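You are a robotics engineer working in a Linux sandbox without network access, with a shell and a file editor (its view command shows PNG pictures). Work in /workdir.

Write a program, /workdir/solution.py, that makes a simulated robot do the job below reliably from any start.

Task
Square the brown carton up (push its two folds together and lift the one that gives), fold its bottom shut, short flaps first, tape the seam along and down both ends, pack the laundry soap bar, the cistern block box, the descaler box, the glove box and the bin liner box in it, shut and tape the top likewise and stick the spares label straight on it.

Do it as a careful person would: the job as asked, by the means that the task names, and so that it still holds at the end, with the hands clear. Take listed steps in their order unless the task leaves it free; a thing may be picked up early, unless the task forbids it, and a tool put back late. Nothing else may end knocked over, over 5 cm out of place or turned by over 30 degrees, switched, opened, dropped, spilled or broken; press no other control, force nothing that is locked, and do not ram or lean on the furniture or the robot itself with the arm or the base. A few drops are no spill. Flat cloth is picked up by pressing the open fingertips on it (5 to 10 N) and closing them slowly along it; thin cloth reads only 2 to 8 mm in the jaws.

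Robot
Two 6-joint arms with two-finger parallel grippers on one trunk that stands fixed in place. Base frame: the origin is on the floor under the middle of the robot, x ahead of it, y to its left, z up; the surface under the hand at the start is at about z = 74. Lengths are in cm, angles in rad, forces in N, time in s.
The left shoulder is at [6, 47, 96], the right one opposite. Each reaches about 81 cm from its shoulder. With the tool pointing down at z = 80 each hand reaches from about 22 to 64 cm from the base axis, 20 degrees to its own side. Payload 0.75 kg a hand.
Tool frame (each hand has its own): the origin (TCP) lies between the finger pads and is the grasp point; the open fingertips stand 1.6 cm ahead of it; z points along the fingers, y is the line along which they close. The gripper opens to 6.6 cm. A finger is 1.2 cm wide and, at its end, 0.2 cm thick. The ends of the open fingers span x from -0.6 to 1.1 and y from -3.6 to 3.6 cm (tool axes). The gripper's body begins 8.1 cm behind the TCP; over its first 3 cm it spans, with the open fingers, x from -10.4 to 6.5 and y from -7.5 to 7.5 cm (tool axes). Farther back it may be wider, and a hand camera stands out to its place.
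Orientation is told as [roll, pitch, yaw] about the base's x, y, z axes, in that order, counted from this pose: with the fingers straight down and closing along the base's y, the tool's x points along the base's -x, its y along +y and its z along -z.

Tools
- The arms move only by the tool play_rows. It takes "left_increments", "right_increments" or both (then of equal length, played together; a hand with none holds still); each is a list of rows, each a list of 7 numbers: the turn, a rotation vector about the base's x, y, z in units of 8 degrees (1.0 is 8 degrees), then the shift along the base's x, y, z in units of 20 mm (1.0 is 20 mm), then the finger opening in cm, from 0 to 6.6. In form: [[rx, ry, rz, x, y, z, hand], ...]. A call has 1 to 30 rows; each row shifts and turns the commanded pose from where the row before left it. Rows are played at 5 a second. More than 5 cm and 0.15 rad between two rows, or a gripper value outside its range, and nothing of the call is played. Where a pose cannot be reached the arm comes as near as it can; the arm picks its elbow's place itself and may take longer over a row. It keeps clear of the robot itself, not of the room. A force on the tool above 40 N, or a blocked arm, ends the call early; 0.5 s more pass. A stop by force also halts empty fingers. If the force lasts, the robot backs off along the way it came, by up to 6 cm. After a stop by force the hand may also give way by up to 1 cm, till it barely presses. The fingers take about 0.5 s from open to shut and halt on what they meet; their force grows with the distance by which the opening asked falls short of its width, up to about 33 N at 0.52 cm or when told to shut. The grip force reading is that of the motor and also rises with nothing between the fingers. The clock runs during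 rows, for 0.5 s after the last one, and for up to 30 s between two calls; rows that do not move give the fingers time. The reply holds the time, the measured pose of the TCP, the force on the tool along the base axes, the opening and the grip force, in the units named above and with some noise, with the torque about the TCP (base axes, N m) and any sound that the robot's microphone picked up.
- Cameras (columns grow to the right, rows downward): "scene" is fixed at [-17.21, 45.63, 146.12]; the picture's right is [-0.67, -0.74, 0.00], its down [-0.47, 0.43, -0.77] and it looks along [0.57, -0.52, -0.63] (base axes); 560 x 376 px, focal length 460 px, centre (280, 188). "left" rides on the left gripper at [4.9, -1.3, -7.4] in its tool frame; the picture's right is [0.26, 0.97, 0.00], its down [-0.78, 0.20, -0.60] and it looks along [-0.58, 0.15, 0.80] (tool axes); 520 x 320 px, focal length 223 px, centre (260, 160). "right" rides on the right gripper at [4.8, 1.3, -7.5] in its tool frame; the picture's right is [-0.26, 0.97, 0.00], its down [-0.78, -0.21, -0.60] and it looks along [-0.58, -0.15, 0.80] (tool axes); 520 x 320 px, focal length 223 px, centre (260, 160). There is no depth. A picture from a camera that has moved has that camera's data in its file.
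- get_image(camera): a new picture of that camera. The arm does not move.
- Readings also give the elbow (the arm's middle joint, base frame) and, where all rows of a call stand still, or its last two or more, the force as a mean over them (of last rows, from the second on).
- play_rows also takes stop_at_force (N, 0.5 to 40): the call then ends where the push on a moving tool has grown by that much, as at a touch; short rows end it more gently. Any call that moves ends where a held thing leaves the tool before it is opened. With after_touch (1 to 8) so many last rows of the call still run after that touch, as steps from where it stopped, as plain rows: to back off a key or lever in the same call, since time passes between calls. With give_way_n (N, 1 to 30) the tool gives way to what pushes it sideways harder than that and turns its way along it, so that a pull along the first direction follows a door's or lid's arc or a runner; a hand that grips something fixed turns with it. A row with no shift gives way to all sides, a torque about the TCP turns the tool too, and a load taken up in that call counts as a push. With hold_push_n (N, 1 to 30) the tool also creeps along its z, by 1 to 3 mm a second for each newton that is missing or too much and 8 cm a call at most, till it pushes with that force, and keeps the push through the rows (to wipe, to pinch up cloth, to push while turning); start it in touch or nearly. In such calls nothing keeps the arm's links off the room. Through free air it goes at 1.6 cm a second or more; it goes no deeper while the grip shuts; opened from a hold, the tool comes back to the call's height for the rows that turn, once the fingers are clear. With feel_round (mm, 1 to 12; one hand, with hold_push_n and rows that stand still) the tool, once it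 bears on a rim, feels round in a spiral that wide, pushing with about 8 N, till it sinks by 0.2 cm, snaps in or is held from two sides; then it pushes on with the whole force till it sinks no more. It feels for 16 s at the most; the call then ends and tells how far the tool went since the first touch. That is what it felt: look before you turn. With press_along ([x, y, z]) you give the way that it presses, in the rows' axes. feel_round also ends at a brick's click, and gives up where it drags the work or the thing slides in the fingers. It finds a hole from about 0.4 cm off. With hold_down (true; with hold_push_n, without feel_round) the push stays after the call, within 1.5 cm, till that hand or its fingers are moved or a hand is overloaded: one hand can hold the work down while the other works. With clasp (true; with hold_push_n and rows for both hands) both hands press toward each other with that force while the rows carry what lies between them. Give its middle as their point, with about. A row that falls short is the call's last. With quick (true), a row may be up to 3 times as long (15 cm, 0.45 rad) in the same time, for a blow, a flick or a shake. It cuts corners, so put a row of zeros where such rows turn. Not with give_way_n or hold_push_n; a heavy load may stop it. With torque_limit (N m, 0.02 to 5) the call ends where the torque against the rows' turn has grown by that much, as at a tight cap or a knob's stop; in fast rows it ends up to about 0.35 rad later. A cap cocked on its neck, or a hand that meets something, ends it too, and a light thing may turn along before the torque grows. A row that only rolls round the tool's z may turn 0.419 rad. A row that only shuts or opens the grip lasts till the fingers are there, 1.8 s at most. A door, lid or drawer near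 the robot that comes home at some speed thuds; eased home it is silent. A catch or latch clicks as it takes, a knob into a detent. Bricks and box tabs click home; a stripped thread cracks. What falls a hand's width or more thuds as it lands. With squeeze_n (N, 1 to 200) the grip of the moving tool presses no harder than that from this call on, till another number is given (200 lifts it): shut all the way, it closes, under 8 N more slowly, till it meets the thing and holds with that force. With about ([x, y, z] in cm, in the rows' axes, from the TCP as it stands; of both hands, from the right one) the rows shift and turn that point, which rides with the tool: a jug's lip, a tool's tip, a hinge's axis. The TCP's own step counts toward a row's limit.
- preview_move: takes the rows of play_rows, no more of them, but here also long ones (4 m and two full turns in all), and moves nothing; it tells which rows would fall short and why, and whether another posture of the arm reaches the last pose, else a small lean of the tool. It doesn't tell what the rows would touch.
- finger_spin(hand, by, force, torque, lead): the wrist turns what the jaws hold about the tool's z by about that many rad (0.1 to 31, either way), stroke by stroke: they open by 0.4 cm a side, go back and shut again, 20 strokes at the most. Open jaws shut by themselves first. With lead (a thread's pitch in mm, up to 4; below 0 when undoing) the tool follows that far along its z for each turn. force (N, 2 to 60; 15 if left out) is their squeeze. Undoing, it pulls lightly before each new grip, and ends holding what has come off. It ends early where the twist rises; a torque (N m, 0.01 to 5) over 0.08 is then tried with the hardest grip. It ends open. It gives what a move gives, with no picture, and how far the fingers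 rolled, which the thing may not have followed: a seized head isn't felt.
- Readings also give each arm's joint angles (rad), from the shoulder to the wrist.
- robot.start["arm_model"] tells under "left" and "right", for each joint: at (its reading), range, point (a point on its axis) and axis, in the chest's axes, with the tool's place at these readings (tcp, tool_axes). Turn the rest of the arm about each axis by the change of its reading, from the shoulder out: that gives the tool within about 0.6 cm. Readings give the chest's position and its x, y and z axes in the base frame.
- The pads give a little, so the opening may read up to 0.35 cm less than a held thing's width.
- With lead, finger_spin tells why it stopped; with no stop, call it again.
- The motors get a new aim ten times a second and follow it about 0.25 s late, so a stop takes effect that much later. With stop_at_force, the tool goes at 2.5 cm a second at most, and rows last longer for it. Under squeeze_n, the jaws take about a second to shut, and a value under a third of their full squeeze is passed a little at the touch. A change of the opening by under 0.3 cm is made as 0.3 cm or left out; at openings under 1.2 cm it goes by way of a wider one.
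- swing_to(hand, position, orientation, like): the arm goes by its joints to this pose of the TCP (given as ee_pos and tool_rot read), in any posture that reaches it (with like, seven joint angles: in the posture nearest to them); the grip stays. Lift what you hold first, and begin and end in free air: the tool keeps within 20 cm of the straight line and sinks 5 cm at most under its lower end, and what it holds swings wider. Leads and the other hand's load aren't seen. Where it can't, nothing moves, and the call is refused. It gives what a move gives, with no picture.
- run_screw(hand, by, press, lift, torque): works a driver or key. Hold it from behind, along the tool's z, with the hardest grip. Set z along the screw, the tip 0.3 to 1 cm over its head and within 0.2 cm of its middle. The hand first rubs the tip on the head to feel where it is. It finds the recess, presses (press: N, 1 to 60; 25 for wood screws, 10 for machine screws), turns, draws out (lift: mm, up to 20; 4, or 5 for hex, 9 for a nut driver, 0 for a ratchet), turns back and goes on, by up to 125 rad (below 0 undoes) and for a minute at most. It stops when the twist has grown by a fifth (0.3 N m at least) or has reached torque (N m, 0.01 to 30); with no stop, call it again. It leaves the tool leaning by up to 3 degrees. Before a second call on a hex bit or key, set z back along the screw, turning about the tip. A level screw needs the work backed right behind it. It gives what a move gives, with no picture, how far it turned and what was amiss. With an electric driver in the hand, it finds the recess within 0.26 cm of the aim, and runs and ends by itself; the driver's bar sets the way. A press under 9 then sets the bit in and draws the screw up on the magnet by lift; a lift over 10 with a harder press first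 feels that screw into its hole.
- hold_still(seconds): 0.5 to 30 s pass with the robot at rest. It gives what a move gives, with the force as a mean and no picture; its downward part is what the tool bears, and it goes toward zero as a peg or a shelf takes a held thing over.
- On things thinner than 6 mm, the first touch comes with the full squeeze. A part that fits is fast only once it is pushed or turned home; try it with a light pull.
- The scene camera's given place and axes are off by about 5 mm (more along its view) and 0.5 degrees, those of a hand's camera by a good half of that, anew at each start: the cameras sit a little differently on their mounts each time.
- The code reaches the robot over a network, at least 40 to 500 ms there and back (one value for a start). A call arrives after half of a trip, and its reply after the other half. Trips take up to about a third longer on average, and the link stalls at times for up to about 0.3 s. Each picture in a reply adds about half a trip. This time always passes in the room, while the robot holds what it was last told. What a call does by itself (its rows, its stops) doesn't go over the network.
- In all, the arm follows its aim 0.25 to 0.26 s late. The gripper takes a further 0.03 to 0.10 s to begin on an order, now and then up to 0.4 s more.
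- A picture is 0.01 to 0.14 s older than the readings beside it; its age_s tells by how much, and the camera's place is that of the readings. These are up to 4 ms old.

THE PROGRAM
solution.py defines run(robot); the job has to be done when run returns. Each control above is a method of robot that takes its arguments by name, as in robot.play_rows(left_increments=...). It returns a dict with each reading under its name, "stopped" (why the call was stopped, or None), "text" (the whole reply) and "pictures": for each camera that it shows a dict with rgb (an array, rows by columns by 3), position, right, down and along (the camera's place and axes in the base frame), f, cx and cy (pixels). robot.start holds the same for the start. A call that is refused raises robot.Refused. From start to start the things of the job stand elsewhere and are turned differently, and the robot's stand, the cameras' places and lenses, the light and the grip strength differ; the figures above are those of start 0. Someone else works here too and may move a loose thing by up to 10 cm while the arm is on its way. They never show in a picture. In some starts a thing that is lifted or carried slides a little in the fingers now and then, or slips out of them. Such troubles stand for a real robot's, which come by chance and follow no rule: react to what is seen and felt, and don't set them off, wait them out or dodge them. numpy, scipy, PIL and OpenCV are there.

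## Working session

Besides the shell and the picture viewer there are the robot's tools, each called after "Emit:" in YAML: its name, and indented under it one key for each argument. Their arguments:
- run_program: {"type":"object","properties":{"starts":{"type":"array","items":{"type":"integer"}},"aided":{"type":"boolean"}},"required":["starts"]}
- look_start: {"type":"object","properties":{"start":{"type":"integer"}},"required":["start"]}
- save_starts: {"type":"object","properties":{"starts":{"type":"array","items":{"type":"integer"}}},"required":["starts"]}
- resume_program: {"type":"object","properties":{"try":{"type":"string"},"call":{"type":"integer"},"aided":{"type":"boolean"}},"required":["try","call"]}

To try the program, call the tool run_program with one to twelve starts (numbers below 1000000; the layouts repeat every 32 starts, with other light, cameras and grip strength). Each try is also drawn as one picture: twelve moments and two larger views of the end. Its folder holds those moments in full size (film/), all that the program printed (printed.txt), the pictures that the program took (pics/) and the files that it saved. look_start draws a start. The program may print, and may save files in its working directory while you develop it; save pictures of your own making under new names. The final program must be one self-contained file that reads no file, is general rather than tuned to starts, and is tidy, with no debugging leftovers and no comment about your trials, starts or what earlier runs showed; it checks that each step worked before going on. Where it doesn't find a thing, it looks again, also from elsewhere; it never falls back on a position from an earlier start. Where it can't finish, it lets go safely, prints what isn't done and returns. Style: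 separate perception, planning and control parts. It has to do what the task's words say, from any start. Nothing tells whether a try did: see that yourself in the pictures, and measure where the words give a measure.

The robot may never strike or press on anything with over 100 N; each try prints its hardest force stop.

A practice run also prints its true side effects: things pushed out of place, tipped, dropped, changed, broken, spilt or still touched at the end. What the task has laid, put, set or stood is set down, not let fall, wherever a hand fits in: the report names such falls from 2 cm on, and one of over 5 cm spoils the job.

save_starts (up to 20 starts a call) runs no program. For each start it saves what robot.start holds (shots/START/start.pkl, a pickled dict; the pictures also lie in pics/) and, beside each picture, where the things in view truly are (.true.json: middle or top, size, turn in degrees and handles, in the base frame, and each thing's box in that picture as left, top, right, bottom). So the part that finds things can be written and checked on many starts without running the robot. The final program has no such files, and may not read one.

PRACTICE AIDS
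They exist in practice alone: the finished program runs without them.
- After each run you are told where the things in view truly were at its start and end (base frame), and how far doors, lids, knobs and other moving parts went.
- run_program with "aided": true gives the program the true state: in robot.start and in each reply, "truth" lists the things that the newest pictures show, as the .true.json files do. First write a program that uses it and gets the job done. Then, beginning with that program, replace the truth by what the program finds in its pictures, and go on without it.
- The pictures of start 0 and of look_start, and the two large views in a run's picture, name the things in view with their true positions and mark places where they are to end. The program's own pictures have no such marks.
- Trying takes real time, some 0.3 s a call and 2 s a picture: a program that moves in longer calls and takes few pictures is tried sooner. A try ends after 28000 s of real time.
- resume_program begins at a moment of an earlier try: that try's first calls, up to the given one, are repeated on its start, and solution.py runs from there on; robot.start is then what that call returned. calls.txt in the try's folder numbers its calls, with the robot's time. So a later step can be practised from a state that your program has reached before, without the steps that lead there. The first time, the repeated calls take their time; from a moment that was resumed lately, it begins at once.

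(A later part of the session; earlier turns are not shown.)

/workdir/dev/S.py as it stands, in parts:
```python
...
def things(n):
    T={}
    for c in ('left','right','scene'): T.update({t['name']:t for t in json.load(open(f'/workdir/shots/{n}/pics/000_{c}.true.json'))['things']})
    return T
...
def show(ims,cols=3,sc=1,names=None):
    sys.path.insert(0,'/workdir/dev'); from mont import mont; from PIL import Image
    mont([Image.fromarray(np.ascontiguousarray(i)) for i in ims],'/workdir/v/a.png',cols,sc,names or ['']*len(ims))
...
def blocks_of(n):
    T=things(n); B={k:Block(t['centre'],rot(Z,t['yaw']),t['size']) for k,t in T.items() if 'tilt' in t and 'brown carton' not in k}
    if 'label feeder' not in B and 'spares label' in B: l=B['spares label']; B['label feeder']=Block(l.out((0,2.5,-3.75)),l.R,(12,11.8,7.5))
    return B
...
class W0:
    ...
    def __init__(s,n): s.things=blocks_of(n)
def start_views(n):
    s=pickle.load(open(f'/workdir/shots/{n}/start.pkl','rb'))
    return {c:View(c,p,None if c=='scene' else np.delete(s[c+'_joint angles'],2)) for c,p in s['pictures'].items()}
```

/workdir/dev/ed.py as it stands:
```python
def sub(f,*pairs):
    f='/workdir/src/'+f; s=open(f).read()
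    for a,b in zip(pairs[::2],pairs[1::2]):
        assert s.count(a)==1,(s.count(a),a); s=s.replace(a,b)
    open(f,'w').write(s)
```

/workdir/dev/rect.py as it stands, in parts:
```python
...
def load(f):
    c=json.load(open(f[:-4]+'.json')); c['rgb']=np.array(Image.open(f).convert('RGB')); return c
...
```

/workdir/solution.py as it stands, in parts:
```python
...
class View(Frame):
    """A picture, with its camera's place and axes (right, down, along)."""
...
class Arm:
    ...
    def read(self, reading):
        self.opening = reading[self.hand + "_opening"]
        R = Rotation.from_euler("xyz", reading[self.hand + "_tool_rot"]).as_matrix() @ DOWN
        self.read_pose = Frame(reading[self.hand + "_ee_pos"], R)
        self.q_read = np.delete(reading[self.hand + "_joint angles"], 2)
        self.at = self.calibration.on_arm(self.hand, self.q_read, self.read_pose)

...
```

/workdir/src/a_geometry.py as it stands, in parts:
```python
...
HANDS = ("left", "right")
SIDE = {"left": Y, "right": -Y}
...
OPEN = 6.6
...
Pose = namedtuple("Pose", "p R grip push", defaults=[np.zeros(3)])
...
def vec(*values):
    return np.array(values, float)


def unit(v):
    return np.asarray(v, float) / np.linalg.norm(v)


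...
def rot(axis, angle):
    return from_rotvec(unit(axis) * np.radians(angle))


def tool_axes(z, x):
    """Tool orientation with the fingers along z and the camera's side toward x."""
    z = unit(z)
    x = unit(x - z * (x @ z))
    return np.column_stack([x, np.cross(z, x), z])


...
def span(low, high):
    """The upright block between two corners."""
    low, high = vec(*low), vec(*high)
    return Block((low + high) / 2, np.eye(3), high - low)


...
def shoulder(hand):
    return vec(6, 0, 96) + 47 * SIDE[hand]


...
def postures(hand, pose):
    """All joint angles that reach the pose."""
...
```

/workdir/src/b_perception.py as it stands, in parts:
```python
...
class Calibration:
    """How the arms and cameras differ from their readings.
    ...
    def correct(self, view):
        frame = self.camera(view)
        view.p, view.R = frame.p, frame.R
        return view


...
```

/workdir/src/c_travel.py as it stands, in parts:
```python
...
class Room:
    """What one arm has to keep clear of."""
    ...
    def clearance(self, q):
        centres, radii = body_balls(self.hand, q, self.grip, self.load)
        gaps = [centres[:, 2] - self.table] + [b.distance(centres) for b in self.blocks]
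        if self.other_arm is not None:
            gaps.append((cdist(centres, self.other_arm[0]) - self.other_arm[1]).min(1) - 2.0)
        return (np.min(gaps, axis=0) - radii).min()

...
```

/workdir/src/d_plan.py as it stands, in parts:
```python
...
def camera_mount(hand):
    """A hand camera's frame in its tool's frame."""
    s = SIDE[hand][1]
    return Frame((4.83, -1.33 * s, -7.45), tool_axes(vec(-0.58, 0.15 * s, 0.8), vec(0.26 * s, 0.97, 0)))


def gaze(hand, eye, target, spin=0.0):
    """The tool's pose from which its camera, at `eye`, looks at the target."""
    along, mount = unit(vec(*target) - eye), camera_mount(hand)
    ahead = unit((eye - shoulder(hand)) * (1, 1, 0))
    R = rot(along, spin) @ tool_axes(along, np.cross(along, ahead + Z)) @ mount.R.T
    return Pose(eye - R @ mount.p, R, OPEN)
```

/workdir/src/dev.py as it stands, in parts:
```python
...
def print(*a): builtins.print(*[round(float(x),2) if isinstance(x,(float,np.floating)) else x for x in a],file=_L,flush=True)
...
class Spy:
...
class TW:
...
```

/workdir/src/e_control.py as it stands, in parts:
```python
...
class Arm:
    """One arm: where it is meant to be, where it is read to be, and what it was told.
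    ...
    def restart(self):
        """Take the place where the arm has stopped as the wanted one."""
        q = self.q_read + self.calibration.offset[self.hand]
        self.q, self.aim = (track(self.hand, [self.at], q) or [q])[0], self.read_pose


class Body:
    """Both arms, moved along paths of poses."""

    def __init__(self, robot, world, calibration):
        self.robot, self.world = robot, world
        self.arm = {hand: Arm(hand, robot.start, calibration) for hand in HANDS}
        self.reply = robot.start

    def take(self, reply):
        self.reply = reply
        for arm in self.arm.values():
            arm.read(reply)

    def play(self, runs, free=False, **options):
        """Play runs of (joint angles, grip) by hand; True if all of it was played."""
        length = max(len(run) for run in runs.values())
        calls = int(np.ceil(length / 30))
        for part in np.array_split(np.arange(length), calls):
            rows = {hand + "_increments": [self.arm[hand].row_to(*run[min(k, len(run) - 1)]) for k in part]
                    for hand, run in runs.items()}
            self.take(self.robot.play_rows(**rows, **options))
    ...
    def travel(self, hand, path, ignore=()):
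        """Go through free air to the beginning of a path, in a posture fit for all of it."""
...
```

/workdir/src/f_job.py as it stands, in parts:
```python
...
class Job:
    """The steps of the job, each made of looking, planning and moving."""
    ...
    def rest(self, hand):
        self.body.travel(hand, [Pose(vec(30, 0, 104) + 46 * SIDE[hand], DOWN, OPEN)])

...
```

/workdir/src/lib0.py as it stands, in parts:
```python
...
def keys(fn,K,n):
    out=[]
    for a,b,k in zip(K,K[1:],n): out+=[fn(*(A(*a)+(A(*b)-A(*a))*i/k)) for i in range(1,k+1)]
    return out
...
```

```bash
cd /workdir && cat dev/batest.py; cat dev/ed.py; ls runs/040_start10 runs/040_start10/pics | head -60; cat dev/dry
```

```text
exec(open('/workdir/dev/S.py').read())
for s in (10,3,17):
    D,T=pickle.load(open(f'/workdir/runs/{sys.argv[1]}_start{s}/views.pkl','rb')); V=[View(n,p,q) for n,q,p in D]
    t=time.time(); hid={h:finger_mask([v for v in V if v.name==h]) for h in HANDS}
    C,n,tr,miss=calibrate(V,hid); print(s,n,'t',round(time.time()-t,1),'median miss',np.median(miss),np.bincount(tr.owner[miss<1]))
    for h in HANDS: print(' ',h,np.degrees(C.offset[h]),C.foot[h],C.mount[h].p,np.degrees(to_rotvec(C.mount[h].R)))
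    print('  scene',C.mount['scene'].p,np.degrees(to_rotvec(C.mount['scene'].R)))
    ref={(10,'right'):([-.99,-.12,.15,3.49,-.5,0],[-.09,-.36,.03]),(3,'right'):([.79,-.1,.48,-2.92,1.22,0],[.64,.35,.13]),(3,'left'):([-.32,-.16,.43,1.09,.7,0],[.44,.11,.03])}
    for (k,h),(o,f) in ref.items():
        if k==s:
            Q=[q for P in [Pose(vec(35,-5,80),DOWN,0),Pose(vec(30,-5,100),tool_axes(-SIDE[h],Z),0),Pose(vec(45,0,78)+40*SIDE[h],DOWN,0)] for q in postures(h,P)[:1]]
            print('  err',h,*[forward(h,q+C.offset[h])[0]+C.foot[h]-forward(h,q+np.radians(o))[0]-f for q in Q])
def sub(f,*pairs):
    f='/workdir/src/'+f; s=open(f).read()
    for a,b in zip(pairs[::2],pairs[1::2]):
        assert s.count(a)==1,(s.count(a),a); s=s.replace(a,b)
    open(f,'w').write(s)
runs/040_start10:
calls.txt
film.png
log.txt
printed.txt
replies.pkl
solution.py
views.pkl
#!/usr/bin/env python3
"""dry RUN K : run solution.py on an ideal robot from the K-th reply of that run (-1 = last), truth frozen"""
import sys,os,glob,pickle,runpy,numpy as np
from scipy.spatial.transform import Rotation as Ro
f=open(sorted(glob.glob(f'/workdir/runs/{sys.argv[1]}*'))[-1]+'/replies.pkl','rb'); Rs=[]
try:
    while 1: Rs.append(pickle.load(f))
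except EOFError: pass
k=int(sys.argv[2]); Rs=Rs[:k+1] if k>=0 else Rs; o={}; T={}
for x in Rs: o.update(x); T.update({t['name']:t for t in x.get('truth') or []})
o['truth']=list(T.values()); o['text']=''; o['stopped']=None
os.makedirs('/tmp/dry',exist_ok=True); os.chdir('/tmp/dry'); S=runpy.run_path('/workdir/solution.py')
class R:
    start=dict(o); Refused=RuntimeError
    def play_rows(s,**kw):
        for h in('left','right'):
            for r in kw.get(h+'_increments',[]):
                r=np.array(r); M=Ro.from_rotvec(np.radians(r[:3]*8))*Ro.from_euler('xyz',o[h+'_tool_rot']); o[h+'_tool_rot']=M.as_euler('xyz'); o[h+'_ee_pos']=o[h+'_ee_pos']+2*r[3:6]; o[h+'_opening']=r[6]
                Q=S['postures'](h,S['Pose'](o[h+'_ee_pos'],M.as_matrix()@S['DOWN'],0)); q=np.delete(o[h+'_joint angles'],2)
                if Q: o[h+'_joint angles']=np.insert(min(Q,key=lambda n:abs(n-q).sum()),2,0)
        return dict(o)
    def get_image(s,camera): return dict(truth=o['truth'],pictures={camera:None})
    def swing_to(s,hand,position,orientation,like):
        o[hand+'_ee_pos']=np.array(position); o[hand+'_tool_rot']=orientation; o[hand+'_joint angles']=like; return dict(o)
    def hold_still(s,**k): return dict(o)
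S['run'](R()); print(open('log.txt').read()[-int(sys.argv[3]) if len(sys.argv)>3 else -600:])ls: cannot access 'runs/040_start10/pics': No such file or directory
```

```bash
cd /workdir && RUN=040_start17 dev/v 4 0.8
```

```text
/workdir/runs/040_start17 0Traceback (most recent call last):
  File "/workdir/dev/v", line 24, in <module>
    mont(ims,'/workdir/v/a.png',cols,sc,[os.path.basename(x) for x in f])
    ~~~~^^^^^^^^^^^^^^^^^^^^^^^^^^^^^^^^^^^^^^^^^^^^^^^^^^^^^^^^^^^^^^^^^
  File "/workdir/dev/mont.py", line 5, in mont
    w=int(max(i.width for i in ims)*scale);h=int(max(i.height for i in ims)*scale)
          ~~~^^^^^^^^^^^^^^^^^^^^^^
ValueError: max() iterable argument is empty
```

```bash
cd /workdir && sed -n '/^def run(robot)/,/^_run=run/p' runs/040_start10/solution.py; df -h /workdir | tail -1; du -sh runs; python3 - <<'E'
exec(open('/workdir/dev/S.py').read())
D,T=pickle.load(open('/workdir/runs/040_start17/views.pkl','rb')); V=[View(n,p,q) for n,q,p in D]
show([v.rgb if v.R[2,1]<0 else v.rgb[::-1,::-1] for v in V],4,.8,[f'{k} {v.name}' for k,v in enumerate(V)])
E
```

```text
def run(robot):
    r,w,b=begin(robot); D=[]
    w.obstacles=lambda ig:[span((15,-80,60),(90,80,84)),span((56,-50,60),(90,12,102))]
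    M={}
    for h in HANDS:
        v=View(robot.start['pictures'][h]); T=b.arm[h].at; M[h]=Frame(T.into(v.p),T.R.T@v.R)
        b.travel(h,[Pose(vec(30,0,102)+52*SIDE[h],DOWN,OPEN)])
    D.append(('scene',None,pic(r)))
    for h in HANDS:
        s=SIDE[h][1]
        for eye,t,spin in[((34,46*s,106),(42,38*s,74),0),((48,42*s,104),(42,30*s,74),70*s),((32,28*s,108),(42,28*s,74),-60*s),((44,22*s,104),(44,24*s,74),0),((30,12*s,106),(42,14*s,74),40*s),((38,0,110),(42,-5,74),0),((46,4*s,106),(44,18*s,74),-50*s),((38,-2,106),(64,-15,84),0),((42,6*s,98),(64,-15,84),50*s),((34,20*s,100),(60,-10,84),-40*s),((46,32*s,100),(44,-5*s,78),0),((28,36*s,96),(55,15*s,78),80*s)]:
            try: b.travel(h,[gaze(M[h],h,vec(*eye),vec(*t),spin)])
            except Failure as e: print(h,eye,e); continue
            D.append((h,b.arm[h].q_read,pic(r,h))); print(h,eye,b.arm[h].q_read)
        b.travel(h,[Pose(vec(30,0,102)+52*SIDE[h],DOWN,OPEN)])
    pickle.dump((D,r.T),open('views.pkl','wb'))

_run=run
def run(robot):
    import traceback
    try: _run(robot)
    except Exception as e: print('EXC',repr(e),[(f.name,f.lineno) for f in traceback.extract_tb(e.__traceback__)[1:]])
/dev/vda        252G  1.9G   80G   3% /
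411M	runs
```

View /workdir/v/a.png

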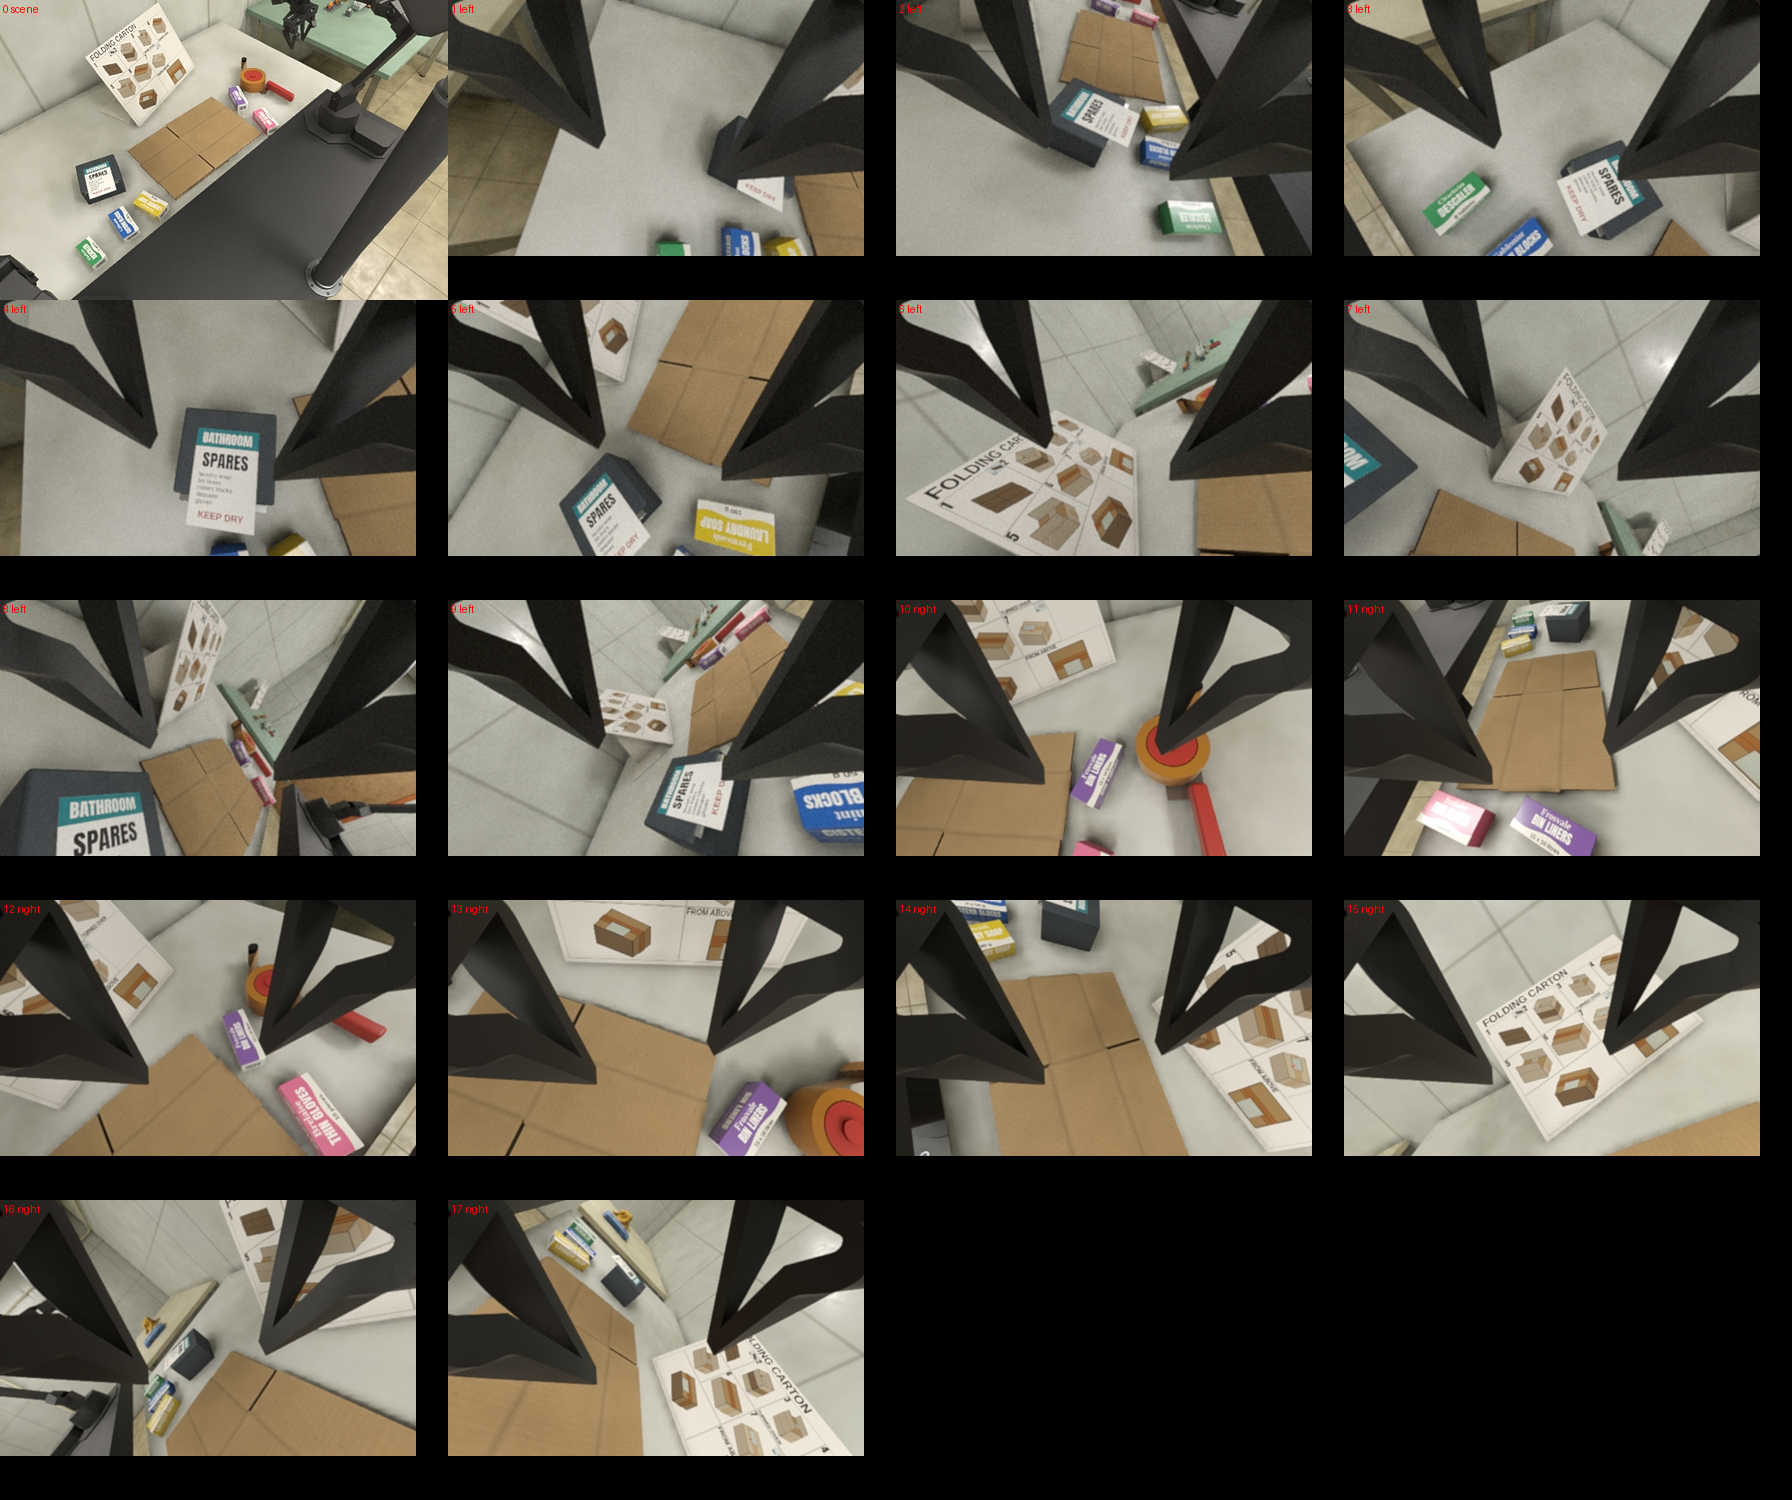

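```bash
cd /workdir && python3 - <<'E'
exec(open('/workdir/dev/S.py').read())
A={}
for n in range(32):
    for k,b in blocks_of(n).items(): A.setdefault(k,[]).append([*b.p,b.yaw,*b.size])
for k,a in A.items(): a=np.array(a); print(k,len(a),a.min(0),a.max(0))
t=things(17); print(t.keys()); print([v for k,v in t.items() if 'leaf' in k or 'sheet' in k or 'instr' in k])
for n in range(32): v=start_views(n)['scene']; print(n,v.p.round(0),round(v.f),end='; ')
E
```

```text
laundry soap bar 32 [  26.5    4.    75.7 -179.     9.5    5.2    3.4] [ 50.8  36.6  75.7 171.    9.5   5.2   3.4]
cistern block box 32 [  23.4   13.2   75.5 -167.     9.8    5.     3. ] [ 58.8  43.8  75.5 170.    9.8   5.    3. ]
descaler box 32 [  23.7   13.5   75.8 -159.     8.2    4.4    3.6] [ 51.8  55.   75.8 173.    8.2   4.4   3.6]
glove box 32 [  25.   -47.8   75.9 -173.    10.5    5.     3.8] [ 46.1 -27.1  75.9 177.   10.5   5.    3.8]
bin liner box 32 [  40.8  -48.8   76.  -179.    11.     4.4    4. ] [ 61.3 -24.5  76.  117.   11.    4.4   4. ]
spares label 32 [  42.     9.1   81.5 -118.     7.6   11.4    0. ] [ 65.   34.2  81.5 -58.    7.6  11.4   0. ]
label feeder 32 [  44.6     8.93   77.7  -118.     12.     11.8     7.5 ] [ 67.48  34.4   77.75 -58.    12.    11.8    7.5 ]
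carton leaflet 2 [  67.6  -21.4   87.3 -101.    42.    19.3   26.5] [ 71.  -17.3  87.3 -91.   42.   19.3  26.5]
red tape gun 2 [ 38.  -60.8  76.9   4.   30.7  12.5   5.8] [ 55.5 -57.3  76.9  12.   30.7  12.5   5.8]
dict_keys(['brown carton', 'laundry soap bar', 'brown carton inside', 'cistern block box', 'descaler box', 'glove box', 'bin liner box', 'spares label', 'label feeder', 'brown carton back wall', 'brown carton back top flap', 'brown carton back bottom flap', 'brown carton left wall', 'brown carton front top flap', 'brown carton front bottom flap', 'brown carton left bottom flap'])
[]
0 [-17.  46. 146.] 460; 1 [ 24. -79. 148.] 460; 2 [  6. -61. 157.] 489; 3 [   7. -100.  172.] 516; 4 [ 34. -78. 150.] 460; 5 [  3. -31. 165.] 412; 6 [-29. -66. 179.] 516; 7 [ 14. -56. 163.] 477; 8 [ 19. -78. 145.] 516; 9 [ 26.  76. 147.] 416; 10 [ 10. -66. 162.] 395; 11 [-25. -67. 188.] 516; 12 [ -8. -39. 166.] 480; 13 [-68. 112. 200.] 516; 14 [-13. -51. 196.] 516; 15 [ 20. -75. 147.] 414; 16 [ 19.  68. 140.] 486; 17 [-21.  35. 163.] 399; 18 [ 19. -69. 196.] 516; 19 [ -0. -82. 191.] 516; 20 [ 15.  85. 144.] 438; 21 [ 29.  79. 142.] 390; 22 [ -1.  86. 150.] 405; 23 [ 24. -86. 138.] 427; 24 [ 12. -68. 150.] 499; 25 [  7. -80. 141.] 435; 26 [ 19. -82. 150.] 448; 27 [-25. -60. 192.] 516; 28 [ 19. -71. 162.] 395; 29 [ -59. -161.  209.] 516; 30 [ 10. -79. 146.] 501; 31 [ 22. -89. 142.] 501; 
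```

```bash
cd /workdir && PYTHONPATH=dev python3 - <<'E'
from ed import sub
s=open('src/d_plan.py').read(); i=s.index('def gaze(')
s=s[:i]+'''def gaze(hand, eye, target, spin=0.0):
    """The tool's pose from which its camera, at `eye`, has the target clear of the fingers."""
    along, mount = unit(vec(*target) - eye), camera_mount(hand)
    ahead = unit((eye - shoulder(hand)) * (1, 1, 0)) + Z
    R = tool_axes(along, rot(along, spin) @ -ahead) @ tool_axes(mount.R @ vec(0, -0.3, 1), X).T
    return Pose(eye - R @ mount.p, R, OPEN)


def survey_poses(hand):
    """Looks over the hand's half of the table, in postures that differ in every joint."""
    mirror = vec(1, SIDE[hand][1], 1)
    return [gaze(hand, mirror * eye, mirror * target, mirror[1] * spin) for eye, target, spin in (
        ((42, 56, 108), (36, 52, 74), -20), ((34, 46, 106), (42, 38, 74), 0), ((48, 42, 104), (42, 30, 74), 70),
        ((32, 28, 108), (42, 28, 74), -60), ((44, 22, 104), (44, 24, 74), 0), ((42, 14, 106), (32, 12, 74), 20),
        ((30, 12, 106), (42, 14, 74), 40), ((34, 20, 100), (60, -10 * mirror[1], 84), -40),
        ((42, 8, 100), (64, -15 * mirror[1], 84), 50), ((46, 32, 100), (44, -5, 78), 0),
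        ((28, 36, 98), (55, 15, 78), 80))]
'''
open('src/d_plan.py','w').write(s)
sub('e_control.py','''    def __init__(self, robot, world, calibration):
        self.robot, self.world = robot, world
        self.arm = {hand: Arm(hand, robot.start, calibration) for hand in HANDS}
        self.reply = robot.start
''','''    def __init__(self, robot, world, calibration):
        self.robot, self.world, self.calibration = robot, world, calibration
        self.arm = {hand: Arm(hand, robot.start, calibration) for hand in HANDS}
        self.reply = robot.start

    def adopt(self, calibration):
        self.calibration = calibration
        for arm in self.arm.values():
            arm.calibration, aim = calibration, arm.aim
            arm.read(self.reply)
            arm.restart()
            arm.aim = aim

    def picture(self, camera):
        picture = self.robot.get_image(camera=camera)["pictures"][camera]
        return self.calibration.correct(View(camera, picture, self.arm[camera].q_read if camera in HANDS else None))
''')
E
python3 - <<'E'
exec(open('/workdir/dev/S.py').read())
obs=[span((15,-80,60),(90,80,84)),span((56,-50,60),(90,12,102))]
for h in HANDS:
    R=Room(h,74,obs,None,OPEN,None)
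    for p in survey_poses(h): print(h,p.p,[(q.round(1),round(R.clearance(q),1)) for q in postures(h,p)])
E
```

```text
left [41.93 56.52 99.04] [(array([-0.4,  0.4,  1.3,  0.2,  1.9,  0.2]), np.float64(8.6))]
left [38.13 44.24 98.22] [(array([-0.1, -0. ,  1.9,  0.3,  1.4, -0.3]), np.float64(11.5)), (array([-0.1, -0. ,  1.9, -2.9, -1.4,  2.8]), np.float64(11.5))]
left [46.68 36.83 96.78] [(array([ 0.2,  0.4,  1.4,  0.1,  1.6, -1.6]), np.float64(9.0))]
left [ 35.81  29.61 100.03] [(array([ 0.4, -0.1,  1.9,  0.2,  1.2,  0.9]), np.float64(11.8)), (array([ 0.4, -0.1,  1.9, -2.9, -1.2, -2.3]), np.float64(11.8))]
left [46.09 22.13 95.27] [(array([0.5, 0.7, 0.9, 0. , 1.9, 0. ]), np.float64(1.2))]
left [40.35 11.57 97.52] []
left [33.99 10.59 98.08] [(array([ 1.1,  0.5,  1.1, -0.4,  1.7, -0.3]), np.float64(7.5)), (array([ 1.1,  0.5,  1.1,  2.8, -1.7,  2.9]), np.float64(7.5))]
left [40.97 14.84 97.68] [(array([ 0.5,  0.1,  2.1,  1.5,  0.6, -0.9]), np.float64(10.2)), (array([ 0.5,  0.1,  2.1, -1.6, -0.6,  2.2]), np.float64(10.2))]
left [47.1   0.98 97.69] [(array([ 0.9,  0.5,  1.4, -0.6,  0.6, -0.2]), np.float64(5.2)), (array([ 0.9,  0.5,  1.4,  2.6, -0.6,  2.9]), np.float64(5.2))]
left [47.44 23.89 96.44] [(array([ 0.2,  0.5,  1.4,  0.8,  1.6, -1. ]), np.float64(7.9)), (array([ 0.2,  0.5,  1.4, -2.3, -1.6,  2.2]), np.float64(7.9))]
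left [33.38 29.62 94.69] [(array([ 0.8, -0.4,  2.6, -1.4,  0.4,  0.2]), np.float64(5.6)), (array([ 0.8, -0.4,  2.6,  1.8, -0.4, -2.9]), np.float64(5.6))]
right [ 41.93 -56.52  99.04] [(array([-0.4,  0.4,  1.3,  0.2,  1.9,  0.2]), np.float64(7.0))]
right [ 38.13 -44.24  98.22] [(array([-0.1, -0. ,  1.9,  0.3,  1.4, -0.3]), np.float64(6.9)), (array([-0.1, -0. ,  1.9, -2.9, -1.4,  2.8]), np.float64(6.9))]
right [ 46.68 -36.83  96.78] [(array([ 0.2,  0.4,  1.4,  0.1,  1.6, -1.6]), np.float64(0.5))]
right [ 35.81 -29.61 100.03] [(array([ 0.4, -0.1,  1.9,  0.2,  1.2,  0.9]), np.float64(11.8)), (array([ 0.4, -0.1,  1.9, -2.9, -1.2, -2.3]), np.float64(11.8))]
right [ 46.09 -22.13  95.27] [(array([0.5, 0.7, 0.9, 0. , 1.9, 0. ]), np.float64(-1.6))]
right [ 40.35 -11.57  97.52] []
right [ 33.99 -10.59  98.08] [(array([ 1.1,  0.5,  1.1, -0.4,  1.7, -0.3]), np.float64(7.5)), (array([ 1.1,  0.5,  1.1,  2.8, -1.7,  2.9]), np.float64(7.5))]
right [ 42.31 -18.33  97.05] [(array([0.7, 0. , 2.1, 0. , 0.3, 0.6]), np.float64(10.2))]
right [49.8  -8.34 95.56] []
right [ 47.44 -23.89  96.44] [(array([ 0.2,  0.5,  1.4,  0.8,  1.6, -1. ]), np.float64(-1.6)), (array([ 0.2,  0.5,  1.4, -2.3, -1.6,  2.2]), np.float64(-1.6))]
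right [ 33.38 -29.62  94.69] [(array([ 0.8, -0.4,  2.6, -1.4,  0.4,  0.2]), np.float64(5.6)), (array([ 0.8, -0.4,  2.6,  1.8, -0.4, -2.9]), np.float64(5.6))]
```

```bash
cd /workdir && PYTHONPATH=dev python3 - <<'E'
from ed import sub
sub('d_plan.py','((42, 14, 106), (32, 12, 74), 20)','((38, 22, 104), (32, 18, 74), 30)','((46, 32, 100), (44, -5, 78), 0)','((44, 32, 100), (42, -5, 78), 0)','((44, 22, 104), (44, 24, 74), 0)','((43, 22, 104), (44, 24, 74), 0)')
E
dev/b <<'E'
def run(robot):
    r=Spy(robot); w=TW(r); b=Body(r,w,Calibration()); V=[]
    w.obstacles=lambda ig:[span((15,-80,60),(90,80,84)),span((60,-55,60),(90,12,102))]
    J=Job(r,w,b)
    for h in HANDS: J.rest(h)
    V.append(b.picture('scene'))
    for h in HANDS:
        for p in survey_poses(h):
            try: b.travel(h,[p])
            except Failure as e: print(h,p.p,e); continue
            V.append(b.picture(h))
        J.rest(h)
    pickle.dump(([(v.name,v.q,dict(right=v.given.R[:,0],down=v.given.R[:,1],along=v.given.R[:,2],position=v.given.p,rgb=v.rgb,f=v.f,cx=v.centre[0]+.5,cy=v.centre[1]+.5)) for v in V],r.T),open('views.pkl','wb'))
E
```

```text
(no output)
```

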